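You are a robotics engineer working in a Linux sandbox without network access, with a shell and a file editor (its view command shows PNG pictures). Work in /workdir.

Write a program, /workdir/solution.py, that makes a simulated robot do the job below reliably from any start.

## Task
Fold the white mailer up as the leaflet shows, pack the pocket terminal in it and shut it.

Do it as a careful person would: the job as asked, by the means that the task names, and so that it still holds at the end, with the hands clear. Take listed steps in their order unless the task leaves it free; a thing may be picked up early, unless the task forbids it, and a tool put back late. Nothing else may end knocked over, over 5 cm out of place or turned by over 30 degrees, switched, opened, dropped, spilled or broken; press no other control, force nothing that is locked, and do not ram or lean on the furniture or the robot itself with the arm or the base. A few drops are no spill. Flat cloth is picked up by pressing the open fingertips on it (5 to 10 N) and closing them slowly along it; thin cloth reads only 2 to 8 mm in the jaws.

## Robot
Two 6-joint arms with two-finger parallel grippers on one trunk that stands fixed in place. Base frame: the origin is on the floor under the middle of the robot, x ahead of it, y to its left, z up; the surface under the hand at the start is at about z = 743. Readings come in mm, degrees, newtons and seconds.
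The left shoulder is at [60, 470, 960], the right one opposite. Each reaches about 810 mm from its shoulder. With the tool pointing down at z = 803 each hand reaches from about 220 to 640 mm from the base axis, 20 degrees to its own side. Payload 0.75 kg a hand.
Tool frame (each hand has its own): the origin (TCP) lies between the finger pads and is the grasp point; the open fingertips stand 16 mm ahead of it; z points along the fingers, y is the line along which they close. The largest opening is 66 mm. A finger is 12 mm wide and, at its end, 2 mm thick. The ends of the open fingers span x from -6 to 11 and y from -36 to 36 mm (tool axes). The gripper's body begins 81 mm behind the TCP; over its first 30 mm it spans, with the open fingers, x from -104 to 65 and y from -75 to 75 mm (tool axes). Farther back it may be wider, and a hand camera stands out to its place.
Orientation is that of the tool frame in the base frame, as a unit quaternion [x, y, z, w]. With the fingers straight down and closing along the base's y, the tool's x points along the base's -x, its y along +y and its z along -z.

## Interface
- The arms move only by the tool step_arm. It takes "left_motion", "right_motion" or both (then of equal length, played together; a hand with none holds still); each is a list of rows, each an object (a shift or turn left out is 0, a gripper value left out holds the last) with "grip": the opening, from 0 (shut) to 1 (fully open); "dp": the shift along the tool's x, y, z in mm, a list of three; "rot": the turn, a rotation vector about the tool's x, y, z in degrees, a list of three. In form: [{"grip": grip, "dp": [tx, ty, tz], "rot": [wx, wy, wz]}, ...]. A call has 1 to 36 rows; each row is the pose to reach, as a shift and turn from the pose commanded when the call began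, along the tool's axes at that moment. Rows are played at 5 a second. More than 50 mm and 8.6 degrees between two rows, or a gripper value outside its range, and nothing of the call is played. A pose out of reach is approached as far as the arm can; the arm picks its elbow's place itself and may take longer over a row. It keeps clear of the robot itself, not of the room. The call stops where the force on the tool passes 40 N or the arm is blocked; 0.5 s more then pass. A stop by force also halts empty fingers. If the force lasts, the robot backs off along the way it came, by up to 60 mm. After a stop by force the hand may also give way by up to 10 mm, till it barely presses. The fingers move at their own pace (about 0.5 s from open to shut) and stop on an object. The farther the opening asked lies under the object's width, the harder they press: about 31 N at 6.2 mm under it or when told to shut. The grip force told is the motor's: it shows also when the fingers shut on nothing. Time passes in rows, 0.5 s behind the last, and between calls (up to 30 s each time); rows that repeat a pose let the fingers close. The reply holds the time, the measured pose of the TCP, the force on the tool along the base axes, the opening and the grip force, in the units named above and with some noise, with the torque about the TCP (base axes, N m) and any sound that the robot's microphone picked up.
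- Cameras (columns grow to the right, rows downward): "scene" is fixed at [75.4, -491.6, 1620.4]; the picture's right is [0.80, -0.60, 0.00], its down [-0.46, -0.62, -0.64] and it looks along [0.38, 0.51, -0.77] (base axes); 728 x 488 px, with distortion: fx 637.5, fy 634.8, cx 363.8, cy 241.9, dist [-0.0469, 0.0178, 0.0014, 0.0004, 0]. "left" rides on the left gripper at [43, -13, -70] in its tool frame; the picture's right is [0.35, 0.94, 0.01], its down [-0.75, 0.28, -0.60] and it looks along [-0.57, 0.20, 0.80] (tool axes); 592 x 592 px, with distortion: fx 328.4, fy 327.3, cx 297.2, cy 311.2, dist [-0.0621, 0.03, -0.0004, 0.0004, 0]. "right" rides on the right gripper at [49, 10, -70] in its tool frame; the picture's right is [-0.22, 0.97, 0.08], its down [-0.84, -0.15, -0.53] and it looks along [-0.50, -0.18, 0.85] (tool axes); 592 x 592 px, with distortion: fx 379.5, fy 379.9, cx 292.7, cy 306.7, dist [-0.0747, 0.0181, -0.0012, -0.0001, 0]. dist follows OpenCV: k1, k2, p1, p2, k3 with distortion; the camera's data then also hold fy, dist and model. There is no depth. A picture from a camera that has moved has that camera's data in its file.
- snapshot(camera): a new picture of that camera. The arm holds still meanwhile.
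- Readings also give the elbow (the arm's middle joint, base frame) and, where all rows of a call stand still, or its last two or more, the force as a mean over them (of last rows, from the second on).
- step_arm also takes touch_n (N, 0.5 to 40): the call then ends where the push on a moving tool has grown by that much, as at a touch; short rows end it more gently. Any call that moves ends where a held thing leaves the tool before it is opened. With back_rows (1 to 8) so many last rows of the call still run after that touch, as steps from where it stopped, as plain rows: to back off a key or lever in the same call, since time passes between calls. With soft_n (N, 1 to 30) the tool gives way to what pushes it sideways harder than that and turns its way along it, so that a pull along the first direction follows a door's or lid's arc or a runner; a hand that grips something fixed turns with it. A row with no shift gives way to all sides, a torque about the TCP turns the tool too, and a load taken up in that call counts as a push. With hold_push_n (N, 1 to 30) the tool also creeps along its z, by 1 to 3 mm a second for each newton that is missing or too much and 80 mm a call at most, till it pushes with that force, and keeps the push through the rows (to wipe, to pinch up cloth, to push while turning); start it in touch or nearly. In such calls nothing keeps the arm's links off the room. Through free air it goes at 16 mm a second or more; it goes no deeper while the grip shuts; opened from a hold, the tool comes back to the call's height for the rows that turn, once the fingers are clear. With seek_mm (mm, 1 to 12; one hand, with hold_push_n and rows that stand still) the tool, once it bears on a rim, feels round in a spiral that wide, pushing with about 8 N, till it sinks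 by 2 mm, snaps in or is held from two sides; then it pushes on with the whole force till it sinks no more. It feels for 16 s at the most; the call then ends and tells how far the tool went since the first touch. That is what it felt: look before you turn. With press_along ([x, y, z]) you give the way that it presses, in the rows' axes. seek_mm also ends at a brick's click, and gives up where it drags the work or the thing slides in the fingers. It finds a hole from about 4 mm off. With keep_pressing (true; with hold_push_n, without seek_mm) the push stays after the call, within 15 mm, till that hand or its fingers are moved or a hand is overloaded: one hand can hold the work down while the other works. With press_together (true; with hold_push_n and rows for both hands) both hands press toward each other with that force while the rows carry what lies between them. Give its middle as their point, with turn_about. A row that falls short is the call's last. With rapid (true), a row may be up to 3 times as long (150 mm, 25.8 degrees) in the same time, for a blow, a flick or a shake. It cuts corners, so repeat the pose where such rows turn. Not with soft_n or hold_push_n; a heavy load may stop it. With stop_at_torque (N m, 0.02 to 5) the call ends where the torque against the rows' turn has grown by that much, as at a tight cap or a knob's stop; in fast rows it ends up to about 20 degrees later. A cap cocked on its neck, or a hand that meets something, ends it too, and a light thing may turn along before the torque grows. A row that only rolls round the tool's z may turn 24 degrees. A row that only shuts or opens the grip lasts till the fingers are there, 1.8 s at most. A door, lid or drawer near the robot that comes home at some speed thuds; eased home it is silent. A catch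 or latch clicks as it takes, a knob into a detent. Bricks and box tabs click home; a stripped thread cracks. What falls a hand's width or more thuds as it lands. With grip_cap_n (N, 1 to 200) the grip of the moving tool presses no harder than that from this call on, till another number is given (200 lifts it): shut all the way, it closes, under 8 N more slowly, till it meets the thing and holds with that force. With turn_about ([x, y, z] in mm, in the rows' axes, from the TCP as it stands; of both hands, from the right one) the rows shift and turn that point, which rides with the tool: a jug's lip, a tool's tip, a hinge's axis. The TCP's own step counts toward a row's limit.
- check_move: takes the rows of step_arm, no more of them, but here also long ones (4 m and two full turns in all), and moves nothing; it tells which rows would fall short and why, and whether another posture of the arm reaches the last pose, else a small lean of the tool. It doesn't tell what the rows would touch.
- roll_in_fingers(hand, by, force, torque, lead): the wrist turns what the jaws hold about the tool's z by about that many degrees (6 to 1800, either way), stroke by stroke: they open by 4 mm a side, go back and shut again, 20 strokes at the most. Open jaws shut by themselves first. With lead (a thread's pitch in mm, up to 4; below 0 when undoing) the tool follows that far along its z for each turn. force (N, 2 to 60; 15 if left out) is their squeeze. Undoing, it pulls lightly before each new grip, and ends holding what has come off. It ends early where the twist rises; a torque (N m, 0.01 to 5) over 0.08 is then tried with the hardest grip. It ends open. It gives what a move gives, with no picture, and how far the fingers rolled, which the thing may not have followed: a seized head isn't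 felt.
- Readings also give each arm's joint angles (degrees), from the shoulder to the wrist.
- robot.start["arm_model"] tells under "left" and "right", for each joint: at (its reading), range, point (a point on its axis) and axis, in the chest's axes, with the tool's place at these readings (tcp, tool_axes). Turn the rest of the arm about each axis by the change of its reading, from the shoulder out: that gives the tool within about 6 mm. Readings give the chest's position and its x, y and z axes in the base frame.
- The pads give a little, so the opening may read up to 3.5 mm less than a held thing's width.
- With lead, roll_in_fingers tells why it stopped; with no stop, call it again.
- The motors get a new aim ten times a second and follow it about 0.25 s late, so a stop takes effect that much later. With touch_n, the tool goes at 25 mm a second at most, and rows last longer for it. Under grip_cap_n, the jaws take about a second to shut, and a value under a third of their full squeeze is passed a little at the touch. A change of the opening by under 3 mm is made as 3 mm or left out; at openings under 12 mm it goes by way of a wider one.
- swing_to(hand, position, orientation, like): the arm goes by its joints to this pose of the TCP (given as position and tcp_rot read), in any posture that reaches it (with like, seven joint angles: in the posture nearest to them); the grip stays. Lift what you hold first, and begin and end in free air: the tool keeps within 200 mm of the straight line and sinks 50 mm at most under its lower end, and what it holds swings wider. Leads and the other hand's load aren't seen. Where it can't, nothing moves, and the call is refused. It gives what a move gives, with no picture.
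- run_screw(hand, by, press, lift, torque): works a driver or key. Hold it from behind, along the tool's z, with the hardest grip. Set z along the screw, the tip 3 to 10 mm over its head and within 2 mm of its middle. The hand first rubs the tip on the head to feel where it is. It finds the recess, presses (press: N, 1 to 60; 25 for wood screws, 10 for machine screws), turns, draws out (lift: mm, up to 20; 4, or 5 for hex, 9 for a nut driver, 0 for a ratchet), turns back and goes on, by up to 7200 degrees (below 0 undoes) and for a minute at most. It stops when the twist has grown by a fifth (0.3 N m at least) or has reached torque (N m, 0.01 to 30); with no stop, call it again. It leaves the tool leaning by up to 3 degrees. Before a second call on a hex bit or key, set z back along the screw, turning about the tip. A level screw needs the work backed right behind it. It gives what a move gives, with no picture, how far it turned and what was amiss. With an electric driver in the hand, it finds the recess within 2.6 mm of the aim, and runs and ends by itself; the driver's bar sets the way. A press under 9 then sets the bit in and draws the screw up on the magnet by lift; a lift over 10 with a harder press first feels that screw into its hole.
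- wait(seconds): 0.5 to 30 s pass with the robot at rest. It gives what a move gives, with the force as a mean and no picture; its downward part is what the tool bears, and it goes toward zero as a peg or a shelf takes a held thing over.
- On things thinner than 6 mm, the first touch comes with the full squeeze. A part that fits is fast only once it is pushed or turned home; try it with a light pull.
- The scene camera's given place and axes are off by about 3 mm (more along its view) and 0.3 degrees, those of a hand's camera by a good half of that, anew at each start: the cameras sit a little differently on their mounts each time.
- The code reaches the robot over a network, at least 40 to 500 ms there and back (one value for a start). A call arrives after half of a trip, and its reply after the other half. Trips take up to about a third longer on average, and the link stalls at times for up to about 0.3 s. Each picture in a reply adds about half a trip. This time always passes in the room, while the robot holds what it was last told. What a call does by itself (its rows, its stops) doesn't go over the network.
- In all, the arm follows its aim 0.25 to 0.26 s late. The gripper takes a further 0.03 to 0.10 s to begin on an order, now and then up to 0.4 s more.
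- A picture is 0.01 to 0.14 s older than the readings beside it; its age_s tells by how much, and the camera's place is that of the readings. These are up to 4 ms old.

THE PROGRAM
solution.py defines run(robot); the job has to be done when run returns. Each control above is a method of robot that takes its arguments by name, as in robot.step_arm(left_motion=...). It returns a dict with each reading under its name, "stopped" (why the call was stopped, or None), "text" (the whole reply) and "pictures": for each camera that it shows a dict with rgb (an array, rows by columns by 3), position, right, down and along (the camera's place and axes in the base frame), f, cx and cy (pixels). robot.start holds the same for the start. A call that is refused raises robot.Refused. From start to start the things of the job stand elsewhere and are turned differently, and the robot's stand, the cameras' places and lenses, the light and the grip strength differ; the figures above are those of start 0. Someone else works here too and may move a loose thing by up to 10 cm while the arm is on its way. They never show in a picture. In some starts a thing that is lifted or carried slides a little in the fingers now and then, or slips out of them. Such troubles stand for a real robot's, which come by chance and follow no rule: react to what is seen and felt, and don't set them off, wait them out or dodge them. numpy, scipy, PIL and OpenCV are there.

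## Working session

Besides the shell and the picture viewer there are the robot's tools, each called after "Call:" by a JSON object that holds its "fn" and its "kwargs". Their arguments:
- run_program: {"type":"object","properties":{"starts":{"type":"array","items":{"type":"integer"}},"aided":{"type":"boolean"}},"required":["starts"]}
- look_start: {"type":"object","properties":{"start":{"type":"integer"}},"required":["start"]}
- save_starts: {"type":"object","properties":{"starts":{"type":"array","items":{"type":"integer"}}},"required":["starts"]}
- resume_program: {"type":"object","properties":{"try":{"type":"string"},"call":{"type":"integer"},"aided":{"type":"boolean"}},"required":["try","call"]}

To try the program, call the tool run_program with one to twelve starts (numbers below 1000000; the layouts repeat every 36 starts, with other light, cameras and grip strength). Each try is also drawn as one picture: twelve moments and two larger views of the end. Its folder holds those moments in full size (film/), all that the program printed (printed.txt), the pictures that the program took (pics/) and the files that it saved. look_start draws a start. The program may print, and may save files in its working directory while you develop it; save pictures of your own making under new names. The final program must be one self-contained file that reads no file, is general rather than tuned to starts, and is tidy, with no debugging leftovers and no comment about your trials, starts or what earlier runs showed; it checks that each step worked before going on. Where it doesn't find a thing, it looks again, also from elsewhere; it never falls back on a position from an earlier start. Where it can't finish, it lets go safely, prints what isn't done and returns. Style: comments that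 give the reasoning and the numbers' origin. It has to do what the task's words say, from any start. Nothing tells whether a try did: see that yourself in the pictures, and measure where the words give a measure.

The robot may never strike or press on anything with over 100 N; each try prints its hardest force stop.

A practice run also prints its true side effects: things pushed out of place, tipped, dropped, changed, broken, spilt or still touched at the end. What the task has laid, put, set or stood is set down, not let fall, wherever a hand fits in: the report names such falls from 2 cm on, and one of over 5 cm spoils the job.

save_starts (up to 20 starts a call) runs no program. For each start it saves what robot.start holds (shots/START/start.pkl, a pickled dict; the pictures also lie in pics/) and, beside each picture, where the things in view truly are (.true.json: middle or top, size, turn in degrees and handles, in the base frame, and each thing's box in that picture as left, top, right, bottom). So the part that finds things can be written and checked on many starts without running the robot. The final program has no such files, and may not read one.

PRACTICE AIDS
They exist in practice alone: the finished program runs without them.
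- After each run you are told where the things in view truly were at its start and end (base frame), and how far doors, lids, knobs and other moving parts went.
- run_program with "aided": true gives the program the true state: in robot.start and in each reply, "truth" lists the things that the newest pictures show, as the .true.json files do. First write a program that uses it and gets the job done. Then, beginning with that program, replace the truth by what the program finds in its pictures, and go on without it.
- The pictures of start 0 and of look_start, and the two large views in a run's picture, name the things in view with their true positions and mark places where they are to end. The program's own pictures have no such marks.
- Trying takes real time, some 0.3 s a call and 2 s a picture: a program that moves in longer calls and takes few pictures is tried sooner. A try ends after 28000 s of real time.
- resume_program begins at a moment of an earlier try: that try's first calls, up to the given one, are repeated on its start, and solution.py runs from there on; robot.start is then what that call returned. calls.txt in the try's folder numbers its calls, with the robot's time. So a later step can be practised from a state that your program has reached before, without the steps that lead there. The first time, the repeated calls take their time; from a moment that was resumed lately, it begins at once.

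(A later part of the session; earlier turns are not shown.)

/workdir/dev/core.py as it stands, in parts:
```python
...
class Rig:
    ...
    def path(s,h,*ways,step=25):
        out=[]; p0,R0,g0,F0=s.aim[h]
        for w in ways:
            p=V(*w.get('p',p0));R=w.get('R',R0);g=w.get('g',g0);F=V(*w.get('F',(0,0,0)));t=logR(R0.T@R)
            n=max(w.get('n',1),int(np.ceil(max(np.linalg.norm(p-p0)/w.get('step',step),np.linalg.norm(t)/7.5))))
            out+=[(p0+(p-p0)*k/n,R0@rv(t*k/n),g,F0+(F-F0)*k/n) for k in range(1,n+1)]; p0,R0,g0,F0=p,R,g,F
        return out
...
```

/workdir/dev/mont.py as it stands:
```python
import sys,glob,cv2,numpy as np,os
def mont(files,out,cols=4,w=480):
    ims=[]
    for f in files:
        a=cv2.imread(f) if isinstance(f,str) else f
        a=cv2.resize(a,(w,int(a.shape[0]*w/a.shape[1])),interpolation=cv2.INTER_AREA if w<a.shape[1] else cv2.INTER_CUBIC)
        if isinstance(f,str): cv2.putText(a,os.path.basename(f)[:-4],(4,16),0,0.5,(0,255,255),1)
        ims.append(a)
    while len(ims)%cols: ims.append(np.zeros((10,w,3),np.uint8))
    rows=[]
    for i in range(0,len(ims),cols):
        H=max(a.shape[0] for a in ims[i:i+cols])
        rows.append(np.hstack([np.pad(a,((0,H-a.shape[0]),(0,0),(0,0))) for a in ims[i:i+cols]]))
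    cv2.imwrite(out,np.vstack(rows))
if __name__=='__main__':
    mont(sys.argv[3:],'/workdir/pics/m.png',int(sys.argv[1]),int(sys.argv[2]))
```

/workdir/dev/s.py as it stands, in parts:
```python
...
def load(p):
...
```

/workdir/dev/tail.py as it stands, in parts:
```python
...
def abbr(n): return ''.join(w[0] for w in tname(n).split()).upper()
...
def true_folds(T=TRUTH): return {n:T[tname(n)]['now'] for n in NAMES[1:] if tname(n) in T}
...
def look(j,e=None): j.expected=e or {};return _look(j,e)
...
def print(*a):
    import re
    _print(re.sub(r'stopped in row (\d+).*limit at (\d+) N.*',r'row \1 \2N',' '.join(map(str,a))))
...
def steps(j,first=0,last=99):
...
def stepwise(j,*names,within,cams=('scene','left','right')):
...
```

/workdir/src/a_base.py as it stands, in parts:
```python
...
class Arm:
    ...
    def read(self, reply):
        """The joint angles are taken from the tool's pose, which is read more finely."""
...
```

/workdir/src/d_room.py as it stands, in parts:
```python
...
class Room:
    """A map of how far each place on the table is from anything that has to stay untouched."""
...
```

```bash
cd /workdir && cat src/f_job.py; cat dev/tail.py dev/b.py dev/x.py
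```

```text
# ----------------------------------------------------------------------------------- the job

NOMINAL_TABLE = 740.  # only a first guess; the height is measured on the blank
# Leans and camera sides like those of the work, so that the calibration holds where it is needed.
SURVEY_POSTURES = ((lean(45, -20), TO_FRONT), (lean(40, -10), UP), (lean(20), OUT))
WORK_POSTURES = ((lean(8), TO_FRONT), (lean(50, 35), UP), (lean(15), IN), *SURVEY_POSTURES)
# The hand may lean along the terminal freely, but across it only till a finger nears the table.
GRASP_STYLES = sorted(product((0, 180), (0, 15, -15, 30, 42), (0, -12, 12)),
                      key=lambda style: abs(style[1]) + 3 * abs(style[2]))
GRASP_HEIGHT = 14.  # half the terminal's height
LIFT, TALL = 30., 190.  # heights that clear the small parts, and the stacked cartons
LID_UPRIGHT = 5.  # the lid's angle while its flap is folded


class Unfinished(Exception):
    """A step has failed in all its attempts."""


class Job:
    def __init__(self, robot):
        self.rig = Rig(robot)
        self.mailer = Mailer((0, 0, WORK_YAW), NOMINAL_TABLE)  # not seen yet
        self.hands = {side: Hand(side, self) for side in SIDES}
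        self.room = self.work_place = self.terminal = None
        self.sightings, self.failed_grasps = [], []
        self.lifted_ears = {FRONT: set(), BACK: set()}

    def headroom(self, points):
        """Roughly how near points come to the table, the platform, the mailer or other things."""
        height = points[:, 2] - self.mailer.table
        card = apply(self.mailer.frame, folded(self.mailer.panel_frames(), FACE, FACE_PANEL))
        gaps = [height, np.maximum(points[:, 0] - PLATFORM_FRONT, points[:, 2] - PLATFORM_TOP),
                KDTree(card).query(points)[0]]
        if self.room:  # the only tall thing nearby is the leaflet, and it leans back by 35 degrees
            gaps.append(self.room.clearance(points) + .7 * height)
        return np.min(gaps)

    def attempt(self, goal, step, attempts=6):
        """Repeat step(attempt) till it reports success; after a setback the hands let go first."""
        for attempt in range(attempts):
            try:
                if step(attempt):
                    return
            except (Setback, np.linalg.LinAlgError) as setback:
                print(f'{goal}: {setback}')
                self.withdraw()
        raise Unfinished(goal)

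    def withdraw(self):
        """The hand at work goes first, while the other one still holds the mailer."""
        at_work = self.rig.last_moved
        for hand in sorted(self.hands.values(), key=lambda hand: hand.arm is not at_work):
            hand.withdraw()

    # ---- looking

    def overviews(self, spacing=230):
        """Views that together cover the table within reach."""
        for hand in self.hands.values():
            self.rig.park(hand.arm)
        yield self.rig.picture(self.rig.stand)
        for side, y in product((RIGHT, LEFT), range(100, 450, spacing)):
            yield self.hands[side].view((440, -side * y), UP, TO_FRONT, 280)

    def calibrate_on_blank(self, postures):
        """Look at the flat blank in several postures, and fit the arms, the blank and the table."""
        mailer, views, sightings = self.mailer, [], []
        for side in (RIGHT, LEFT):
            self.rig.park(self.hands[-side].arm)
            views += [self.hands[side].view(apply(mailer.frame, FACE.mean(0)), *posture)
                      for posture in postures]
        self.rig.park(self.hands[LEFT].arm)
        views.append(self.rig.picture(self.rig.stand))
        for view in views:
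            _, place = spot_blank(view, mailer.table, mailer.place[2] + np.arange(-12, 13, 4))
            camera = inverse(planar(*place, mailer.table)) @ view.camera()
            sightings.append(sight_blank(view, camera, rest=len(self.sightings)))
        sightings = list(filter(None, sightings))
        if len(sightings) < len(views) / 2:
            raise Setback('the blank does not show clearly')
        mailer.place, mailer.table = calibrate([*self.rig.arms.values(), self.rig.stand],
                                               self.sightings + sightings, mailer.table)
        self.sightings += sightings
        for hand in self.hands.values():
            hand.rise = 0.
        return views

    def survey(self, _):
        """Find the blank, the terminal and the bare table, and choose where to fold."""
        mailer, views = self.mailer, list(self.overviews())
        score, mailer.place = max((spot_blank(view, mailer.table) for view in views),
                                  key=itemgetter(0))
        if score < .4:
            raise Setback('the blank is not in sight')
        more_views = self.calibrate_on_blank(SURVEY_POSTURES)
        self.search_terminal(views[1:] + more_views)
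        self.room = Room(views + more_views, mailer, self.terminal)
        self.work_place = self.room.work_place()
        return True

    def search_terminal(self, views=()):
        """Close overviews follow on the given views, since the fingers hide a part of each."""
        self.find_terminal(chain(views, self.overviews(115)))

    def find_terminal(self, views):
        for view in views:
            score, place = spot_terminal(view, self.mailer.table)
            if score > .62:  # other things reach 0.5 at most
                self.terminal = place
                return
        raise Setback('the terminal is not in sight')

    def look(self, expected=None):
        """Measure the mailer's place and folds; `expected` names those that may have changed."""
        for _ in range(2):
            before = self.mailer.place.copy()
            middle = apply(self.mailer.frame, (0, 15, 0))
            views = [hand.view(middle) for hand in self.hands.values()]
            found = track(self.mailer, views + [self.rig.picture(self.rig.stand)], expected or {})
            if found and np.linalg.norm((self.mailer.place - before)[:2]) < 40:
                return views
            if not found:
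                track(self.mailer, list(self.overviews()), expected or {})
        raise Setback('the mailer does not show clearly')

    # ---- making room

    def choose_grasp(self, routes):
        """The hand and the most upright grasp for one of the routes, clear of tall things."""
        def fits(aims):
            hull = np.vstack([apply(aim.pose @ inverse(TIP), HULL) for aim in aims])
            low = hull[hull[:, 2] < self.mailer.table + TALL]
            return self.room.clearance(low, tall=True).min() > gap and hand.arm.at_ease(aims, bend)

        styles = sorted(GRASP_STYLES, key=self.failed_grasps.count)
        for gap, bend, style, side in product((15, -10, -np.inf), (8, 0), styles, (RIGHT, LEFT)):
            hand = self.hands[side]
            pick = [hand.at_terminal(self.terminal, style, GRASP_HEIGHT + lift, OPEN, back=back)
                    for back, lift in ((130, 0), (0, 0), (0, LIFT))]
            for route in routes(side) if fits(pick) else ():
                aims = pick + [hand.at_terminal(place, style, z, 0) for place, z in route]
                if fits(aims):
                    return hand, style, route, aims
        raise Setback('the terminal is out of reach')

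    def carry_terminal(self, routes):
        """Pick the terminal up and set it down; routes(side) yields lists of places and heights."""
        self.search_terminal()
        hand, style, route, aims = self.choose_grasp(routes)
        self.rig.park(self.hands[-hand.side].arm)

        def at(place, z, opening, rows=1, back=0.):
            return hand.at_terminal(place, style, z, opening, rows, back)

        def holding():
            return abs(hand.arm.width - TERMINAL[1]) < 5

        def check_grip():
            if not holding():
                raise Setback('the terminal is not in the jaws')

        def set_down(place, z):
            hand.move(at(place, z - 2, 0, 4), at(place, z, 63, 3), at(place, z + 25, 63, 4))

        self.failed_grasps.append(style)  # until it has worked
        hand.swing(*aims)
        # The jaws clear the terminal by only 4 mm a side, so keep looking on the way down.
        for back in (95, 58, 24):
            aimed_at = self.terminal
            hand.advance(at(aimed_at, GRASP_HEIGHT, OPEN, 3, back))
            self.find_terminal([self.rig.picture(hand.arm)])
            if abs(difference(planar(*aimed_at), planar(*self.terminal))).max() > back / 3:
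                raise Setback('the terminal is not where it was')
        hand.advance(*[at(self.terminal, GRASP_HEIGHT, OPEN, 3, back) for back in (21, 0)])
        hand.move(at(self.terminal, GRASP_HEIGHT, 0, 4))
        check_grip()
        self.failed_grasps.clear()
        *way, (place, height) = [(self.terminal, GRASP_HEIGHT + LIFT), *route]
        try:
            hand.move(*[at(*stop, 0, 3) for stop in way])
            check_grip()
            hand.move(at(place, height + 15, 0, 3))
        except Setback:
            if holding():
                hand.move(moved(hand.arm.aim, z=30), at(*way[0], 0))
                set_down(self.terminal, GRASP_HEIGHT)
            raise
        set_down(place, height)
        hand.move(*[at(stop, max(z, 95), OPEN) for stop, z in way[:1:-1]],
                  moved(at(*way[1], OPEN), z=100))
        self.terminal = place

    def park_terminal(self, attempt):
        if attempt:
            self.search_terminal()
        places = self.room.parking_places(self.terminal, self.mailer, self.work_place)

        def routes(side):
            own = [place for place in places if place[1] * side < 0]
            return ([(place + (0, 0, turn), GRASP_HEIGHT + lift) for lift in (LIFT, 0)]
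                    for place, turn in product(own[:30], (0, 180)))

        if places:
            self.carry_terminal(routes)
            self.search_terminal()
            self.look()
        return not self.room.parking_places(self.terminal, self.mailer, self.work_place)

    def push_blank(self, failed, _):
        """Make one push; `failed` lists the pushes that went wrong since the blank last moved."""
        if failed:
            self.look()
        before = self.mailer.place
        if off_line(before) > 12:
            side, push, places = plan_push(self.room, before, self.terminal, failed)
            failed.append(push)
            self.rig.park(self.hands[-side].arm)
            self.hands[side].push(push, places)
            self.mailer.place = places[-1]
            self.look()
            if abs(self.mailer.place - before).max() > 5:
                failed.clear()
        return off_line(self.mailer.place) <= 12

    def line_up_blank(self):
        self.attempt('bringing the blank between the hands', partial(self.push_blank, []), 20)

    # ---- folding

    def fold(self, goal, moves, angles, clicks=0):
        """Make moves(attempt) till a look shows them done, and so many tabs have clicked.

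        `angles` gives two for each panel: where its crease comes to rest after these moves, and
        the least that the next steps need. Later attempts fold a little deeper.
        """
        def step(attempt):
            if attempt:
                self.look(usual)
            if not (attempt and reached()):
                self.fetch_mailer(vec(14, 14, 4.5) / (2 if attempt else 1))
                moves(min(attempt, 3))
                self.look(usual)
            return reached()

        def reached():
            return self.rig.clicks >= clicks and all(
                (self.mailer.fold[name] - least) * np.sign(angle) >= 0
                for name, (angle, least) in angles.items())

        clicks += self.rig.clicks
        usual = {name: angle for name, (angle, _) in angles.items()}
        self.attempt(goal, step)

    def grip(self, side):
        """The hand that holds the mailer by its front wall, at the work place."""
        hand = self.hands[side]
        hand.grip_front_wall()
        hand.carry_mailer(self.work_place)
        return hand

    def fetch_mailer(self, tolerance):
        """Bring the mailer back if it has strayed, by whatever part of it can be got at."""
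        stray, fold = self.mailer.place - self.work_place, self.mailer.fold
        if np.all(abs(stray) < tolerance) or max(fold['wing', side] for side in SIDES) > 30:
            return  # folded wings are in the way of a grip
        if fold['wall', FRONT] >= 35:
            self.grip(LEFT if stray[1] > 0 else RIGHT).release_front_wall()
            self.look()
        elif fold['wall', BACK] >= 35:
            self.raise_wall(BACK)
            self.look()
        else:
            self.line_up_blank()

    def raise_wall(self, end, attempt=0):
        side = end if attempt == 2 else -end  # this hand reaches better; the other has a fresh ear
        worker, holder = self.hands[side], self.hands[-side]
        fold, lifted = self.mailer.fold, self.lifted_ears[end]
        holder.hold_floor()
        # The ears are at the pictures' borders, where small angles don't show well.
        if fold['wall', end] < 15 and (side not in lifted or fold['ear', side, end] < 28):
            lifted.add(side)
            worker.lift_ear(end)
        worker.raise_wall(end, holder, self.work_place)

    def straighten_front_ear(self, side, attempt):
        """An ear that points inwards would prop the front wall up on the side flap."""
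        holder = self.grip(-side)
        self.hands[side].straighten_front_ear(-25 - 8 * attempt)
        holder.release_front_wall()

    def crease_front_wall(self, attempt):
        self.hands[RIGHT].hold_behind_front_wall()
        self.hands[LEFT].crease_front_wall(152 + 4 * attempt)
        self.hands[RIGHT].lift_off()

    def crease_back_wall(self, attempt):
        self.hands[RIGHT].hold_side_flap(28)  # the lid sweeps over the whole floor
        self.hands[LEFT].crease_back_wall(146 + 4 * attempt)
        self.hands[RIGHT].lift_off()

    def fold_back_ear(self, side, attempt):
        self.hands[-side].hold_side_flap(22)
        self.hands[side].fold_back_ear(158 + 4 * attempt)
        self.hands[-side].lift_off()

    def fold_front_ear(self, side, attempt):
        holder = self.grip(-side)  # else the push tips the wall inwards, and the ear digs in
        self.hands[side].fold_front_ear(158 + 4 * attempt)
        holder.release_front_wall()

    def raise_side(self, side, _):
        holder = self.grip(-side)
        self.hands[side].raise_side(holder)
        holder.release_front_wall()

    def lock_first_side(self, _):
        """Both long walls have to stand at 83 to 90 degrees, or they or their ears are in the way.

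        The front wall stays so when it is let go gently; the back wall is held by the lid.
        """
        if self.mailer.fold['wall', FRONT] < 83:
            self.grip(LEFT).release_front_wall()
            self.look()
        holder = self.hands[LEFT]
        holder.hold_back_wall()
        self.lock_side(RIGHT, partial(holder.ease_back, -3))
        holder.release_lid(0)

    def lock_second_side(self, _):
        holder = self.grip(RIGHT)
        self.lock_side(LEFT, lambda: None)
        holder.release_front_wall()

    def lock_side(self, side, readjust):
        """Rock the rolled wall till both its tabs have clicked; readjust() changes the hold."""
        hand, both = self.hands[side], self.rig.clicks + 2
        hand.roll_side()
        for _ in range(4):
            hand.rock_side()
            if self.rig.clicks >= both:
                break
            readjust()
        hand.release_side()

    def open_lid(self, attempt):
        holder = self.grip(RIGHT)
        self.hands[LEFT].bend_lid_back(-65 - 5 * attempt)
        holder.release_front_wall()

    def pack(self, attempt):
        def routes(side):  # in from the side and in front of the lid, 25 mm above the walls
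            x, y, _ = apply(inverse(self.mailer.frame), self.terminal)
            first = (230 * side, -30, GRASP_HEIGHT + LIFT) if abs(x) > 190 else (x, y, 90)
            stops = (first, (200 * side, -30, 90), (0, -15, 90), (0, 0, 85),
                     (0, 0, GRASP_HEIGHT + CARD))
            return ([(place_of(self.mailer.frame @ planar(*at, turn)), z) for *at, z in stops]
                    for turn in (0, 180) if x * side > 0)

        def packed():
            self.search_terminal(self.look())
            corners = placed(self.terminal, grid((-1, 1), (-1, 1)).reshape(-1, 3) * TERMINAL / 2)
            corners = apply(inverse(self.mailer.frame), corners)
            return outside(NAMES.index('floor'), corners).max() < 3

        if attempt and packed():
            return True
        self.carry_terminal(routes)
        return packed()

    def fold_flap(self, attempt):
        self.hands[LEFT].pinch_lid(LID_UPRIGHT)
        # A flap folded further would no longer press on the front wall, which keeps the lid shut.
        self.hands[RIGHT].fold_flap(LID_UPRIGHT, 115 + 5 * attempt)
        self.hands[LEFT].release_lid(LID_UPRIGHT)

    def fold_wing(self, side, _):
        self.hands[-side].grip_flap()
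        self.hands[side].fold_wing()
        self.hands[-side].release_flap()

    def shut(self, _):
        self.hands[LEFT].back_up()
        self.hands[RIGHT].tuck_in()
        self.hands[LEFT].leave_back()

    # ---- the steps, in the leaflet's order

    def prepare(self):
        self.attempt('finding the mailer and the terminal', self.survey)
        self.attempt('putting the terminal aside', self.park_terminal)
        self.line_up_blank()
        self.attempt('measuring the blank', lambda _: self.calibrate_on_blank(WORK_POSTURES))

    def erect_long_walls(self):
        """A wall springs back by nearly half, so it stands only after a fold of 150 degrees."""
        def ears(end, usual, least):  # they bend on the way, so the look has to allow for that
            return {('ear', side, end): (usual, least) for side in SIDES}

        for end in (BACK, FRONT):
            self.fold('raising the long walls', partial(self.raise_wall, end),
                      {('wall', end): (55, 35), **ears(end, 1, -45)})
        for side in self.lifted_ears[FRONT]:
            self.fold('straightening the lifted ear', partial(self.straighten_front_ear, side),
                      {('ear', side, FRONT): (-6, 4), ('wall', FRONT): (60, 35)})
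        self.fold('standing the front wall upright', self.crease_front_wall,
                  {('wall', FRONT): (87, 83), **ears(FRONT, -22, 45)})
        self.fold('standing the back wall upright', self.crease_back_wall,
                  {('wall', BACK): (81, 75)})

    def erect_sides(self):
        for end, fold_ear in ((BACK, self.fold_back_ear), (FRONT, self.fold_front_ear)):
            for side in SIDES:
                self.fold('folding the ears in', partial(fold_ear, side),
                          {('ear', side, end): (88, 80)})
        for side in SIDES:
            self.fold('raising the side walls', partial(self.raise_side, side),
                      {('outer', side): (44, 33)})
        for side, lock_side in ((RIGHT, self.lock_first_side), (LEFT, self.lock_second_side)):
            self.fold('locking the side walls', lock_side,
                      {('outer', side): (90, 83), ('top', side): (90, 0), ('inner', side): (90, 0)},
                      clicks=2)
            self.mailer.lock(side)

    def close(self):
        self.fold('folding the tuck flap', self.fold_flap, {'flap': (58, 42)})
        for side in SIDES:
            self.fold('folding the wings in', partial(self.fold_wing, side),
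                      {('wing', side): (90, 83)})
        self.fold('lowering the lid', lambda _: self.hands[LEFT].crease_lid(), {'lid': (40, 28)})
        self.fold('shutting the lid', self.shut, {'lid': (90, 85), 'flap': (90, 70)})

    def do(self):
        self.prepare()
        self.erect_long_walls()
        self.erect_sides()
        self.fold('making way for the terminal', self.open_lid, {'lid': (-28, -21)})
        self.attempt('packing the terminal', self.pack)
        self.close()


def run(robot):
    job = Job(robot)
    try:
        job.do()
        print('Done: the terminal is in the folded mailer, and its lid is shut.')
    except Unfinished as goal:
        job.withdraw()
        print(f'Not done: {goal}, and all that comes after it.')

# ================================================================= dev tail
import pickle, io, time, traceback
np.set_printoptions(precision=1, suppress=True, linewidth=200)
class _P(pickle.Pickler):
    def persistent_id(s,o):
        if isinstance(o,type) and globals().get(o.__name__) is o and o.__module__==Job.__module__: return o.__name__
        if isinstance(o,View): return 'None'
        if o is _ROBOT[0] and o is not None: return 'ROBOT'
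class _U(pickle.Unpickler):
    def persistent_load(s,k): return None if k=='None' else _ROBOT[0] if k=='ROBOT' else globals()[k]
_ROBOT=[None];LOG=[];J=[None];TRUTH={}
def _dumps(o): f=io.BytesIO();_P(f).dump(o);return f.getvalue()
def _loads(b): return _U(io.BytesIO(b)).load()
_call=Rig.call
def _logged(self,control,**a):
    r=_call(self,control,**a);k=dict(r)
    k['pictures']={c:{**p,'rgb':cv2.imencode('.jpg',np.asarray(p['rgb']),[cv2.IMWRITE_JPEG_QUALITY,96,cv2.IMWRITE_JPEG_SAMPLING_FACTOR,cv2.IMWRITE_JPEG_SAMPLING_FACTOR_444])[1]} for c,p in r.get('pictures',{}).items()}
    if k['pictures']:
        for t in r.get('truth',[]): TRUTH[t['name'].replace('white mailer ','')]=dict(t,n=len(LOG))
    LOG.append(dict(control=control,r=k,state=_dumps(J[0]),where=[f.name for f in traceback.extract_stack()[-9:-1]]))
    extra=[l for l in r['text'].split('\n') if not l.startswith(('time_s','left_','right_','chest','taken','stops so far','stopped in','left joints','right joints'))]
    if extra: print('  !!',len(LOG),extra)
    return r
Rig.call=_logged
_heed=Rig.heed_stop
def _heed2(self,arm,reply):
    if LOG: LOG[-1]['state']=_dumps(J[0])
    return _heed(self,arm,reply)
Hand.rise=0.
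Rig.heed_stop=_heed2
def tname(n):
    S={-1:'left',1:'right'};E={-1:'front',1:'back'}
    if n=='lid': return 'lid'
    if n=='flap': return 'tuck flap'
    return {'wall':lambda:E[n[1]]+' wall','outer':lambda:S[n[1]]+' outer wall','top':lambda:S[n[1]]+' wall top','inner':lambda:S[n[1]]+' inner wall','wing':lambda:S[n[1]]+' lid wing','ear':lambda:S[n[1]]+' '+E[n[2]]+' ear'}[n[0]]()
def abbr(n): return ''.join(w[0] for w in tname(n).split()).upper()
def folds(f): return ' '.join(f'{abbr(n)}={a:.0f}' for n,a in f.items() if abs(a)>1.5)
def true_folds(T=TRUTH): return {n:T[tname(n)]['now'] for n in NAMES[1:] if tname(n) in T}
def true_place(T=TRUTH):
    m=T['white mailer'];return vec(*m['centre'][:2],m['yaw'])
OFFSET=[None]
_track=globals().get('track')
def track(m,views,expected):
    "real tracker, compared with the truth; the truth takes over where AID is set"
    ok=_track(m,views,expected) if _track else True
    j=J[0];n0=[i for i,l in enumerate(LOG) if l['r']['pictures']][-len(views)]
    T={k:v for k,v in TRUTH.items() if v['n']>=n0};tf=true_folds(T)
    p=fine_place(T)+getattr(j,'offset',0) if 'white mailer' in T else m.place
    bad={n:a for n,a in tf.items() if abs(a-m.fold[n])>7 and (abs(a-BAD.get(n,999))>3 or abs(m.fold[n]-LAST.get(n,0))>4.5)};BAD.update(bad)
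    again=bool(expected) and expected==PREV[0];PREV[0]=expected or PREV[0]
    if not QUIET or again or not ok or abs(m.place-p).max()>4 or agreement(m,views,m.place,m.fold)[1][0]<.67: print(len(LOG),'AGAIN' if again else 'T',np.round(m.place).astype(int),'q%.0f'%(100*agreement(m,views,m.place,m.fold)[1][0]),*([m.place-p] if abs(m.place-p).max()>2 else []),' '.join(f'{abbr(n)}={a:.0f}'+(f'({tf[n]:.0f})' if n in bad else '') for n,a in m.fold.items() if abs(a-LAST.get(n,0))>4.5 or n in bad),'LOST'*(not ok),'TILT'*(T.get('white mailer',{}).get('tilt',0)>3))
    LAST.update({n:a for n,a in m.fold.items() if abs(a-LAST.get(n,0))>4.5})
    if AID: m.place=p;m.fold.update({**({} if _track else expected),**tf});return True
    return ok
_look=Job.look
def look(j,e=None): j.expected=e or {};return _look(j,e)
Job.look=look
LAST={};BAD={};AID=False;QUIET=False;PREV=[None]
def fine_place(T):
    p=true_place(T);Y=[p[2]]
    for n,d in(('left outer wall',-90),('back wall',0)):
        if n in T: a=T[n]['axis'];Y.append(wrap(atan2(a[1],a[0])+d))
    return vec(*p[:2],np.mean(Y))
_cal=Job.calibrate_on_blank
def _calib(j,postures):
    v=_cal(j,postures)
    if 'white mailer' in TRUTH: j.offset=(j.mailer.place-fine_place(TRUTH))*[1,1,0];print(len(LOG),'cal',j.mailer.place,j.offset[:2],'%.1f'%(j.mailer.table-TRUTH['white mailer']['foot_top_z'][0]),len(j.sightings))
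    return v
Job.calibrate_on_blank=_calib
def sh(j,s,tag=''):
    a=j.rig.arms[s];B=inverse(j.mailer.frame)
    print(len(LOG),tag,a.name[0],'aim',(B@a.aim.pose)[:3,3],'err',(B@a.tip())[:3,3]-(B@a.aim.pose)[:3,3],'F',np.round(B[:3,:3]@a.force),'w',a.width)
def tr(j,*cams,tag=''):
    n0=len(LOG)
    for c in cams or ('scene',): j.rig.call('snapshot',camera={-1:'left',1:'right'}.get(c,c))
    p=true_place();m=TRUTH['white mailer']
    print(len(LOG),' t',tag,apply(inverse(j.mailer.frame),m['centre']+getattr(j,'offset',0)),'%.0f'%wrap(p[2]-j.mailer.place[2]),'tilt',m['tilt'],' '.join(f'{abbr(n)}={a:.0f}'+'?'*(TRUTH[tname(n)]['n']<n0) for n,a in true_folds().items() if abs(a)>1.5))
_print=print
def print(*a):
    import re
    _print(re.sub(r'stopped in row (\d+).*limit at (\d+) N.*',r'row \1 \2N',' '.join(map(str,a))))
def run(robot):
    _ROBOT[0]=robot;t0=time.process_time()
    J[0]=j=_loads(STATE) if 'STATE' in globals() else Job(robot)
    for t in robot.start.get('truth',[]): TRUTH[t['name'].replace('white mailer ','')]=dict(t,n=-1)
    try: main(j)
    except Unfinished as e: print(len(LOG),'UNFINISHED',e)
    except Exception: print(traceback.format_exc()[-700:])
    finally: pickle.dump(LOG,open('log.pkl','wb'));print('cpu %.0f'%(time.process_time()-t0))
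def steps(j,first=0,last=99):
    "run the numbered top-level steps of Job.do"
    att=Job.attempt;k=[-1]
    def attempt(self,goal,step,*a):
        k[0]+=1;self.stage=k[0]
        if first<=k[0]<=last:
            Job.attempt=att
            try: att(self,goal,step,*a)
            finally: Job.attempt=attempt
    lock=Mailer.lock;Mailer.lock=lambda m,s: lock(m,s) if first<=k[0]<=last else None
    Job.attempt=attempt;j.do();Job.attempt=att;Mailer.lock=lock
def now(j,*names,cams=('scene','left','right')):
    n0=len(LOG)
    for c in cams: j.rig.call('snapshot',camera=c)
    return ' '.join(f'{abbr(n)}={a:.0f}'+'?'*(TRUTH[tname(n)]['n']<n0) for n,a in true_folds().items() if abbr(n) in names)+' '+str(np.round(true_place()+j.offset-j.mailer.place).astype(int))
def spy(j,*names,at=('wait',),within=None):
    "print true angles after the given controls"
    c=Rig.call
    def call(self,control,**a):
        r=c(self,control,**a)
        if control in at and (not within or set(within)&set(LOG[-1]['where'])):
            B=inverse(j.mailer.frame)
            print(len(LOG),'  ',now(j,*names),*[x for a in self.arms.values() for x in(a.name[0],np.round((B@a.tip())[:3,3]-(B@a.aim.pose)[:3,3]).astype(int),np.round(B[:3,:3]@a.force).astype(int),'w%.0f'%a.width)])
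        return r
    Rig.call=call
def stepwise(j,*names,within,cams=('scene','left','right')):
    "play every aim in a call of its own and print true angles"
    m=Rig.move
    def move(self,arm,aims):
        if not set(within)&{f.name for f in traceback.extract_stack()}: return m(self,arm,aims)
        for a in aims:
            m(self,arm,[a._replace(rows=max(1,a.rows))]);B=inverse(j.mailer.frame)
            print(len(LOG),arm.name[0],np.round((B@a.pose)[:3,3]).astype(int),np.round((B@arm.tip())[:3,3]-(B@a.pose)[:3,3]).astype(int),'F',np.round(B[:3,:3]@arm.force).astype(int),'w%.0f'%arm.width,now(j,*names,cams=cams))
    Rig.move=move
_le=Hand.feel_table
def _feel(h,e): _le(h,e);print(len(LOG),'rise',h.side,'%.1f'%h.rise)
Hand.feel_table=_feel
# b.py exp [try-prefix log-number]: build solution.py = src + dev tail + experiment;  b.py final: src only
import sys,glob,pickle
s=''.join(open(f).read() for f in sorted(glob.glob('/workdir/src/*.py')))
if sys.argv[1]!='final': s+=open('/workdir/dev/tail.py').read()+''.join(open(f'/workdir/dev/{e}.py').read() for e in sys.argv[1].split('+'))
if len(sys.argv)>2:
    d=sorted(glob.glob(f'/workdir/runs/{sys.argv[2]}*'))[0];log=pickle.load(open(d+'/log.pkl','rb'));k=int(sys.argv[3]) or len(log)
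    last=int(open(d+'/calls.txt').read().strip().split('\n')[-1].split()[0])
    s+=f'\nSTATE={log[k-1]["state"]!r}\n';print(d,'call',k+last-len(log))
open('/workdir/solution.py','w').write(s);compile(s,'s','exec')
QUIET=True
def main(j): steps(j);print("END")
```

```bash
cd /workdir/dev && cat q.py l.py ct.py s.py && python q.py 087_start226 280 345 2>&1 | cut -c1-220 | tail -50
```

```text
exec(open('s.py').read())
log=pickle.load(open(rundir(sys.argv[1])+'/log.pkl','rb'))
for i in range(int(sys.argv[2])-1,int(sys.argv[3])):
    l=log[i]
    if l['r']['pictures']:
        T={t['name'].replace('white mailer ',''):t for t in l['r'].get('truth',[])}
        j=_loads(log[i+1]['state'])
        print(i+1,list(l['r']['pictures']),'true',T['white mailer']['centre'],T['white mailer']['yaw'],folds(true_folds(T)),'| est',np.round(j.mailer.place),folds(j.mailer.fold)) if 'white mailer' in T else 0
# l.py run from to : readings of logged calls in the mailer's frame
exec(open('s.py').read())
log=pickle.load(open(rundir(sys.argv[1])+'/log.pkl','rb'))
for i in range(int(sys.argv[2])-1,min(len(log),int(sys.argv[3]))):
    l=log[i]
    if l['control']=='snapshot' or 'view' in l['where']: continue
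    j=_loads(l['state']);B=inverse(j.mailer.frame);o=[]
    for a in j.rig.arms.values(): o+=[a.name[0].upper(),np.round((B@a.aim.pose)[:3,3]).astype(int),'e',(B@a.tip())[:3,3]-(B@a.aim.pose)[:3,3],'F',np.round(B[:3,:3]@a.force).astype(int),'w%.0f'%a.width]
    print(i+1,l['control'][:4],[w for w in l['where'] if w not in('move','call','turn_joints','step','attempt','perform','swing','play')][-1],*o,'STOP'*bool(l['r']['stopped']))
# ct.py run : the terminal's carries
exec(open('s.py').read())
for r in sys.argv[1:]:
  log=pickle.load(open(rundir(r)+'/log.pkl','rb'));print(r)
  for i,l in enumerate(log):
    if 'carry_terminal' in l['where'] and 'view' not in l['where'] and 'overviews' not in l['where']:
        j=_loads(log[i+1]['state']) if l['r']['pictures'] else _loads(l['state'])
        if l['r']['pictures']:
            t=[v for v in l['r'].get('truth',[]) if 'terminal' in v['name']]
            print(i+1,'pic',j.terminal,[(x['centre'],x['yaw']) for x in t])
        elif 'advance' in l['where'] or 'advance' in log[i-1]['where']:
            a=j.rig.last_moved;B=inverse(planar(*j.terminal,j.mailer.table))
            print(i+1,a.name[0],np.round((B@a.aim.pose)[:3,3]),'tip',(B@a.tip())[:3,3],'z',np.round((B@a.aim.pose)[:3,2],2),'x',np.round((B@a.aim.pose)[:3,0],2),'F',np.round(B[:3,:3]@a.force),'T',l['r'][a.name+'_ft_torque'],'w',a.width,'STOP'*bool(l['r']['stopped']))
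# load the real source as a namespace + helpers for offline work
import glob,pickle,json,sys,os,time
exec(''.join(open(f).read() for f in sorted(glob.glob('/workdir/src/*.py'))))
sys.path.insert(0,'/workdir/dev')
from mont import mont
np.set_printoptions(precision=1, suppress=True, linewidth=200)
def start(s): return pickle.load(open(f'/workdir/shots/{s}/start.pkl','rb'))
def truth(s):
    T={}
    for c in ['scene','left','right']:
        for t in json.load(open(f'/workdir/shots/{s}/pics/000_{c}.true.json'))['things']: T[t['name'].replace('white mailer ','')]=t
    return T
def show(ims,cols=3,w=480):
    if os.path.exists('/workdir/pics/m.png'): os.remove('/workdir/pics/m.png')
    mont(ims,'/workdir/pics/m.png',cols,w)
def rundir(p): return sorted(glob.glob('/workdir/runs/*'))[-1] if p=='-' else sorted(glob.glob(f'/workdir/runs/{p}*'))[0]
import io,traceback
exec(open('/workdir/dev/tail.py').read().split('OFFSET=')[0])
def load(p):
    "views of a run: list of (log number, View, truth dict, job state at that time)"
    log=pickle.load(open(rundir(p)+'/log.pkl','rb'));out=[]
    for i,l in enumerate(log):
        for c,pic in l['r'].get('pictures',{}).items():
            j=_loads(l['state']);arm={'left':j.rig.arms[-1],'right':j.rig.arms[1],'scene':getattr(j.rig,'stand',None) or Stand()}[c]
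            out.append((i+1,lambda pic=pic,arm=arm:View({**pic,'rgb':cv2.imdecode(pic['rgb'],1)},arm),{t['name'].replace('white mailer ',''):t for t in l['r'].get('truth',[])},j,l['where']))
    return out
289 ['left'] true [364.0, 55.0, 748.0] -90.0 LOW=90 LWT=88 LIW=92 LLW=-18 LFE=90 LBE=90 ROW=90 RWT=89 RIW=91 RFE=90 | est [362.  53. -90.] FW=88 BW=90 L=2 LOW=41 LFE=86 LBE=91 ROW=90 RWT=90 RIW=90 RFE=90 RBE=90
291 ['right'] true [364.0, 55.0, 748.0] -90.0 LOW=90 LWT=88 LIW=92 LLW=-18 LFE=90 LBE=90 ROW=90 RWT=89 RIW=91 RFE=90 RBE=90 | est [362.  53. -90.] FW=88 BW=90 L=2 LOW=41 LFE=86 LBE=91 ROW=90 RWT=90 RIW=90 RFE=90 RBE=90
292 ['scene'] true [364.0, 55.0, 748.0] -90.0 LOW=90 LWT=88 LIW=92 LLW=-18 LFE=90 LBE=90 ROW=90 RWT=89 RIW=91 RFE=90 RBE=90 | est [366.  53. -91.] FW=90 BW=90 LOW=90 LWT=90 LIW=90 LFE=90 LBE=90 ROW=90 RWT=90 RIW=90 RFE=9
301 ['left'] true [366.0, 56.0, 748.0] -89.0 LOW=90 LWT=88 LIW=92 LLW=-18 LFE=90 LBE=90 ROW=90 RWT=89 RIW=91 RFE=90 RBE=90 | est [362.  55. -88.] FW=88 BW=90 LOW=90 LWT=90 LIW=90 LFE=90 LBE=90 ROW=90 RWT=90 RIW=90 RFE=90
303 ['right'] true [366.0, 56.0, 748.0] -89.0 LOW=90 LWT=88 LIW=92 LLW=-18 LFE=90 LBE=90 ROW=90 RWT=89 RIW=91 RFE=90 RBE=90 | est [362.  55. -88.] FW=88 BW=90 LOW=90 LWT=90 LIW=90 LFE=90 LBE=90 ROW=90 RWT=90 RIW=90 RFE=9
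304 ['scene'] true [366.0, 56.0, 748.0] -89.0 LOW=90 LWT=88 LIW=92 LLW=-18 LFE=90 LBE=90 ROW=90 RWT=89 RIW=91 RFE=90 RBE=90 | est [368.  55. -89.] FW=88 BW=90 L=-23 LOW=90 LWT=90 LIW=90 LFE=90 LBE=90 ROW=90 RWT=90 RIW=90
307 ['scene'] true [366.0, 56.0, 748.0] -89.0 LOW=90 LWT=88 LLW=-18 LBE=90 | est [368.  55. -89.] FW=88 BW=90 L=-23 LOW=90 LWT=90 LIW=90 LFE=90 LBE=90 ROW=90 RWT=90 RIW=90 RFE=90 RBE=90
309 ['right'] true [366.0, 56.0, 748.0] -89.0 FW=90 BW=89 L=-23 LWT=88 LIW=92 LLW=-18 ROW=90 RWT=89 RIW=91 RFE=90 RBE=90 | est [368.  55. -89.] FW=88 BW=90 L=-23 LOW=90 LWT=90 LIW=90 LFE=90 LBE=90 ROW=90 RWT=90 RIW=90 RF
312 ['right'] true [366.0, 56.0, 748.0] -89.0 ROW=90 RWT=89 RIW=91 RFE=90 RBE=90 | est [368.  55. -89.] FW=88 BW=90 L=-23 LOW=90 LWT=90 LIW=90 LFE=90 LBE=90 ROW=90 RWT=90 RIW=90 RFE=90 RBE=90
314 ['right'] true [366.0, 56.0, 748.0] -89.0 ROW=90 RWT=89 RIW=91 RFE=90 RBE=90 | est [368.  55. -89.] FW=88 BW=90 L=-23 LOW=90 LWT=90 LIW=90 LFE=90 LBE=90 ROW=90 RWT=90 RIW=90 RFE=90 RBE=90
316 ['right'] true [366.0, 56.0, 748.0] -89.0 ROW=90 RWT=89 RIW=91 RFE=90 RBE=90 | est [368.  55. -89.] FW=88 BW=90 L=-23 LOW=90 LWT=90 LIW=90 LFE=90 LBE=90 ROW=90 RWT=90 RIW=90 RFE=90 RBE=90
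324 ['left'] true [366.0, 56.0, 747.0] -89.0 BW=89 L=-23 LOW=90 LWT=88 LIW=92 LLW=-18 ROW=90 RWT=89 RIW=91 RFE=90 RBE=90 | est [368.  55. -89.] FW=88 BW=90 L=-23 LOW=90 LWT=90 LIW=90 LFE=90 LBE=90 ROW=90 RWT=90 RIW=90 RF
326 ['right'] true [366.0, 56.0, 747.0] -89.0 LOW=90 LWT=88 LIW=92 LLW=-18 LFE=90 LBE=90 ROW=90 RWT=89 RIW=91 RFE=90 RBE=90 | est [368.  55. -89.] FW=88 BW=90 L=-23 LOW=90 LWT=90 LIW=90 LFE=90 LBE=90 ROW=90 RWT=90 RIW=90
327 ['scene'] true [366.0, 56.0, 747.0] -89.0 LOW=90 LWT=88 LIW=92 LLW=-18 LFE=90 LBE=90 ROW=90 RWT=89 RIW=91 RFE=90 RBE=90 | est [367.  55. -89.] FW=88 BW=90 L=-26 LOW=90 LWT=90 LIW=90 LFE=90 LBE=90 ROW=90 RWT=90 RIW=90
337 ['left'] true [366.0, 57.0, 747.0] -88.0 FW=90 BW=91 L=-4 TF=54 LOW=90 LWT=88 LIW=92 LLW=-18 LFE=90 LBE=90 RWT=89 RBE=90 | est [367.  55. -89.] FW=88 BW=90 L=5 LOW=90 LWT=90 LIW=90 LFE=90 LBE=90 ROW=90 RWT=90 RIW=90 
340 ['right'] true [366.0, 57.0, 747.0] -88.0 TF=54 LOW=90 LWT=88 LIW=92 LLW=-18 LFE=90 LBE=90 ROW=90 RWT=89 RIW=91 RFE=90 RBE=90 | est [367.  55. -89.] FW=88 BW=90 L=5 LOW=90 LWT=90 LIW=90 LFE=90 LBE=90 ROW=90 RWT=90 RI
341 ['scene'] true [366.0, 57.0, 747.0] -88.0 TF=54 LOW=90 LWT=88 LIW=92 LLW=-18 LFE=90 LBE=90 ROW=90 RWT=89 RIW=91 RFE=90 RBE=90 | est [368.  55. -89.] FW=88 BW=90 TF=44 LOW=90 LWT=90 LIW=90 LFE=90 LBE=90 ROW=90 RWT=90 
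```

```bash
cd /workdir/dev && cat > w.py <<'E'
# w.py runs : when do the wings / flap / lid first stray (truth)
exec(open('s.py').read())
for d in sorted(sum([glob.glob(f'/workdir/runs/{p}*') for p in sys.argv[1:]],[])):
    if not os.path.exists(d+'/log.pkl'): continue
    try: log=pickle.load(open(d+'/log.pkl','rb'))
    except Exception as e: print(d,e);continue
    last={};out=[];lastmove=''
    for i,l in enumerate(log):
        w=[x for x in l['where'] if x not in('move','call','turn_joints','step','attempt','perform','swing','play','view','look','<listcomp>','picture','park','fold','do','steps','main','run')]
        if not l['r']['pictures']:
            if 'view' not in l['where'] and w: lastmove=w[-1]
            continue
        T={t['name'].replace('white mailer ',''):t for t in l['r'].get('truth',[])}
        for n,a in true_folds(T).items():
            if abbr(n) in('LLW','RLW','TF') and abs(a-last.get(n,0))>3 and a<35: out.append(f'{i+1}:{lastmove}:{abbr(n)}={a:.0f}');last[n]=a
    print(os.path.basename(d),*out);del log
E
python w.py 087 085 084 083 2>&1 | cut -c1-250; ls -la ../runs/087_start226*/log.pkl; df -h /workdir | tail -1
```

```text
083_start14
083_start15 195:lift_off:LLW=-4
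083_start16 177:lift_off:LLW=-20 282:release_lid:LLW=-15
083_start17
083_start19 173:lift_off:LLW=-22 282:release_lid:LLW=-17
083_start68 195:lift_off:LLW=-26 302:release_lid:LLW=-18
084_start20
084_start23
084_start25 190:lift_off:LLW=-26 298:release_lid:LLW=-16
084_start26 189:lift_off:LLW=-4
084_start28
084_start29
084_start34
085_start106
085_start137
085_start150
085_start181
085_start23 193:lift_off:LLW=-5
085_start28
087_start216
087_start219
087_start220 170:lift_off:LLW=-4
087_start221
087_start226 166:lift_off:LLW=-25 273:release_lid:LLW=-18 395:crease_lid:LLW=-24 417:leave_back:LLW=-29
087_start228 175:lift_off:LLW=-7
-rw-r--r-- 1 agent agent 243148764 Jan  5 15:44 ../runs/087_start226/log.pkl
/dev/vda        252G   15G   67G  19% /
```

```bash
cd /workdir/dev && python l.py 087_start226 140 166 | cut -c1-200; python q.py 087_start226 135 170 | cut -c1-200; grep -n -i "wing" ../runs/087_start226*/*.txt | head; ls ../runs/087_start226*/ ../runs/087_start226*/film
```

```text
143 swin hold_down L [-156   -4  166] e [-0.2 -0.8 -1.8] F [-1 -1 -1] w66 R [170  28 113] e [ 1.5  0.7 -1.9] F [0 0 0] w66 
144 step hold_down L [-156   -4  166] e [-0.2 -0.8 -1.8] F [-1 -2  0] w66 R [16 28  3] e [-0.2 -3.9  0.8] F [ 5 -4 17] w21 
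145 step hold_down L [-156   -4  166] e [-0.1 -0.8 -1.8] F [-1 -2  0] w66 R [16 28  3] e [-0.2 -3.9  0.8] F [ 5 -4 17] w21 
146 swin crease_front_wall L [-170  -79  122] e [-0.7 -0.2 -0.1] F [1 3 0] w66 R [16 28  3] e [-0.3 -3.9  0.8] F [ 6 -3 17] w21 
147 step crease_front_wall L [-40  -6  19] e [-1.6 -3.7  1.2] F [-9 -9 15] w36 R [16 28  3] e [-0.2 -3.6  0.7] F [ 6 -3 16] w21 
148 wait crease_front_wall L [-40  -6  19] e [-1.6 -2.3 -1.9] F [-1 -6  7] w35 R [16 28  3] e [-0.3 -3.7  0.7] F [ 5 -4 17] w21 
149 step crease_front_wall L [-170  -55  142] e [-0.1  0.4 -0.9] F [ 1  1 -1] w66 R [16 28  3] e [-0.4 -3.7  0.8] F [ 7 -3 17] w21 
150 step lift_off L [-170  -55  142] e [-0.4 -0.9 -0.7] F [ 2  2 -2] w66 R [190  28 113] e [ 1.9  0.6 -0.3] F [-2  2  0] w20 
157 swin hold_down L [-153   10  166] e [-0.2 -1.2 -1.3] F [-2 -1  0] w66 R [170   0 113] e [ 0.9  0.8 -0.7] F [-2  2 -2] w66 
158 step hold_down L [-153   10  166] e [-0.2 -1.2 -1.3] F [-2 -2 -1] w66 R [162   0   3] e [ 0.1 -0.6  0.2] F [ 2 -1 14] w66 
159 step hold_down L [-153   10  166] e [-0.3 -1.2 -1.3] F [ 0 -2 -1] w66 R [162   0   3] e [ 0.1 -0.6  0.1] F [ 0  2 23] w66 
160 swin crease_back_wall L [-238  108   91] e [-3.   0.4 -0.7] F [ 1 -2  1] w66 R [162   0   3] e [ 0.1 -0.6  0.1] F [ 2  0 24] w66 
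161 step crease_back_wall L [-70   4  37] e [-1.7  3.5  1.1] F [1 5 4] w0 R [162   0   3] e [ 0.1 -1.1  0.2] F [-1  2 23] w66 
162 wait crease_back_wall L [-70   4  37] e [-1.9  2.1 -0.2] F [1 5 0] w0 R [162   0   3] e [ 0.1 -1.1  0.2] F [ 0  0 23] w66 
163 step crease_back_wall L [-228   87  144] e [-2.6  0.6 -3.8] F [ 0  3 -1] w66 R [162   0   3] e [ 0.1 -1.1  0.2] F [ 1  1 24] w66 
164 step lift_off L [-228   87  144] e [-2.8  0.2 -3.8] F [ 1  3 -2] w66 R [190   0 113] e [ 1.3  0.7 -1.7] F [-2  2 -1] w66 
138 ['left'] true [371.0, 53.0, 748.0] -90.0 FW=56 LBE=9 RFE=-2 | est [359.  54. -88.] FW=59 BW=45 L=2 LBE=11 RFE=13 RBE=2
141 ['right'] true [371.0, 53.0, 748.0] -90.0 LBE=9 RFE=-2 | est [359.  54. -88.] FW=59 BW=45 L=2 LBE=11 RFE=13 RBE=2
142 ['scene'] true [371.0, 53.0, 748.0] -90.0 LBE=9 RFE=-2 | est [372.  52. -90.] FW=55 BW=42 L=3 LBE=13 RBE=3
152 ['left'] true [371.0, 54.0, 748.0] -90.0 LFE=-26 LBE=9 RFE=-26 | est [372.  52. -90.] FW=55 BW=42 L=3 LBE=13 RBE=3
155 ['right'] true [371.0, 54.0, 748.0] -90.0 LFE=-26 LBE=9 RFE=-26 | est [372.  52. -90.] FW=55 BW=42 L=3 LBE=13 RBE=3
156 ['scene'] true [371.0, 54.0, 748.0] -90.0 LFE=-26 LBE=9 RFE=-26 | est [372.  53. -90.] FW=87 BW=42 L=3 LFE=-22 LBE=11 RFE=-25 RBE=3
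166 ['left'] true [368.0, 54.0, 748.0] -89.0 LLW=-25 LFE=-26 LBE=-2 RFE=-26 | est [372.  53. -90.] FW=87 BW=42 L=3 LFE=-22 LBE=11 RFE=-25 RBE=3
168 ['right'] true [368.0, 54.0, 748.0] -89.0 LLW=-25 LFE=-26 LBE=-2 RFE=-26 | est [372.  53. -90.] FW=87 BW=42 L=3 LFE=-22 LBE=11 RFE=-25 RBE=3
169 ['scene'] true [368.0, 54.0, 748.0] -89.0 LLW=-25 LFE=-26 LBE=-2 RFE=-26 | est [368.  53. -89.] FW=87 BW=80 L=2 LFE=-22 LBE=-2 RFE=-24
../runs/087_start226/calls.txt:1:1 1.7 s swing_to
../runs/087_start226/calls.txt:2:2 3.8 s swing_to
../runs/087_start226/calls.txt:4:4 6.3 s swing_to
../runs/087_start226/calls.txt:6:6 8.4 s swing_to
../runs/087_start226/calls.txt:8:8 10.9 s swing_to
../runs/087_start226/calls.txt:10:10 13.0 s swing_to
../runs/087_start226/calls.txt:12:12 18.6 s swing_to
../runs/087_start226/calls.txt:13:13 21.0 s swing_to
../runs/087_start226/calls.txt:15:15 23.8 s swing_to
../runs/087_start226/calls.txt:17:17 27.6 s swing_to
../runs/087_start226/:
calls.txt
film
film.png
log.pkl
pics
printed.txt
solution.py

../runs/087_start226/film:
00_0s.png
01_42s.png
02_81s.png
03_158s.png
04_249s.png
05_348s.png
06_457s.png
07_527s.png
08_607s.png
09_755s.png
10_833s.png
11_923s.png
```

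```bash
cd /workdir/dev && cat ed.py && python - <<'E'
s=open('tail.py').read()
s=s.replace("""        if isinstance(o,View): return 'None'
""","""        if isinstance(o,View): return 'None'
        if isinstance(o,Room): _ROOM.__dict__=o.__dict__;return '_ROOM'
""")
s=s.replace("_ROBOT=[None];","_ROOM=Room.__new__(Room);_ROBOT=[None];")
s=s.replace("""    finally: pickle.dump(LOG,open('log.pkl','wb'));print('cpu %.0f'%(time.process_time()-t0))""","""    finally:
        import resource;rss=resource.getrusage(resource.RUSAGE_SELF).ru_maxrss>>10
        if LOG: LOG[0]['room']=pickle.dumps(_ROOM.__dict__)
        pickle.dump(LOG,open('log.pkl','wb'));print('cpu %.0f'%(time.process_time()-t0),'MB',rss)""")
open('tail.py','w').write(s)
s=open('b.py').read()
s=s.replace("""    s+=f'\\nSTATE""","""    if 'room' in log[0]: s+=f'\\n_ROOM.__dict__=pickle.loads({log[0]["room"]!r})\\n'
    s+=f'\\nSTATE""")
open('b.py','w').write(s)
E
cat b.py | tail -5; cat u.py; cat > x.py <<'E'
QUIET=False
def main(j):
    j.look()
    stepwise(j,'LLW','RLW','L','BW','FW','LFE','LBE',within=('crease_back_wall',))
    steps(j,8,8);print("END")
E
python b.py x 087_start226 156
```

```text
def sub(p,*pairs):
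    import glob
    p=p if '/' in p else glob.glob(f'/workdir/src/{p}*')[0];s=open(p).read()
    for a,b in pairs:
        if isinstance(a,tuple):
            assert s.count(a[0])==1,(a,s.count(a[0]));i=s.index(a[0]);k=s.index(a[1],i+1) if a[1] else len(s);s=s[:i]+b+s[k:]
        else:
            assert s.count(a)==1,(a,s.count(a));s=s.replace(a,b)
    open(p,'w').write(s)
    d=sorted(glob.glob(f'/workdir/runs/{sys.argv[2]}*'))[0];log=pickle.load(open(d+'/log.pkl','rb'));k=int(sys.argv[3]) or len(log)
    last=int(open(d+'/calls.txt').read().strip().split('\n')[-1].split()[0])
    if 'room' in log[0]: s+=f'\n_ROOM.__dict__=pickle.loads({log[0]["room"]!r})\n'
    s+=f'\nSTATE={log[k-1]["state"]!r}\n';print(d,'call',k+last-len(log))
open('/workdir/solution.py','w').write(s);compile(s,'s','exec')
# tall map + grasp choice for logged runs
exec(open('s.py').read())
ims=[]
for r in sys.argv[1:]:
    L=load(r);S=[x for x in L if 'survey' in x[4] and 'search_terminal' not in x[4]]
    P=[x for x in L if 'carry_terminal' in x[4] and 'pack' in x[4] and 'view' not in x[4] and 'overviews' not in x[4]]
    j0=[x for x in L if x[3].room][0][3]
    room=Room([x[1]() for x in S],j0.mailer,j0.terminal) if 0 else None
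    views=[x[1]() for x in S]
    for v in views:
        v.arm={'left':j0.rig.arms[-1],'right':j0.rig.arms[1],'scene':j0.rig.stand}[v.arm.name]
    t0=time.time();room=Room(views,j0.mailer,j0.terminal);t1=time.time()-t0
    im=np.zeros((*room.to_any.shape,3),np.uint8)+255;im[room.to_any<0]=(160,160,160);im[room.to_tall<0]=(60,60,60)
    pl=room.parking_places(j0.terminal,j0.mailer,room.work_place())
    def dot(p,c,r=3): cv2.circle(im,tuple(np.int32((vec(*p[:2])-room.CELLS[0,0,:2])/4)),r,c,-1)
    out=[r,'%.1fs'%t1,'park',pl[0] if pl else None]
    if pl: dot(pl[0],(0,200,0))
    if P:
        j=P[0][3];j.room=room;j.failed_grasps=[];dot(j.terminal,(0,0,255))
        class Stop(Exception): pass
        def ct(routes): raise Stop(j.choose_grasp(routes))
        j.carry_terminal=ct
        for term in [j.terminal]+pl[:1]:
          j.terminal=term;t0=time.time()
          try: j.pack(0)
          except Stop as s:
            hand,style,route,aims=s.args[0];hull=np.vstack([apply(a.pose@inverse(TIP),HULL) for a in aims]);hull=hull[hull[:,2]<j.mailer.table+190]
            out+=[term,hand.side,style,'gap %.0f'%room.clearance(hull,True).min(),'%.1fs'%(time.time()-t0)]
          except Setback as e: out+=[term,e]
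        for p in hull: dot(p,(255,0,0),0)
    print(*out)
    ims.append(cv2.resize(np.ascontiguousarray(im.transpose(1,0,2)[::-1,::-1]),None,fx=2,fy=2,interpolation=0))
show(ims,3,560)
/workdir/runs/087_start226 call 156
```

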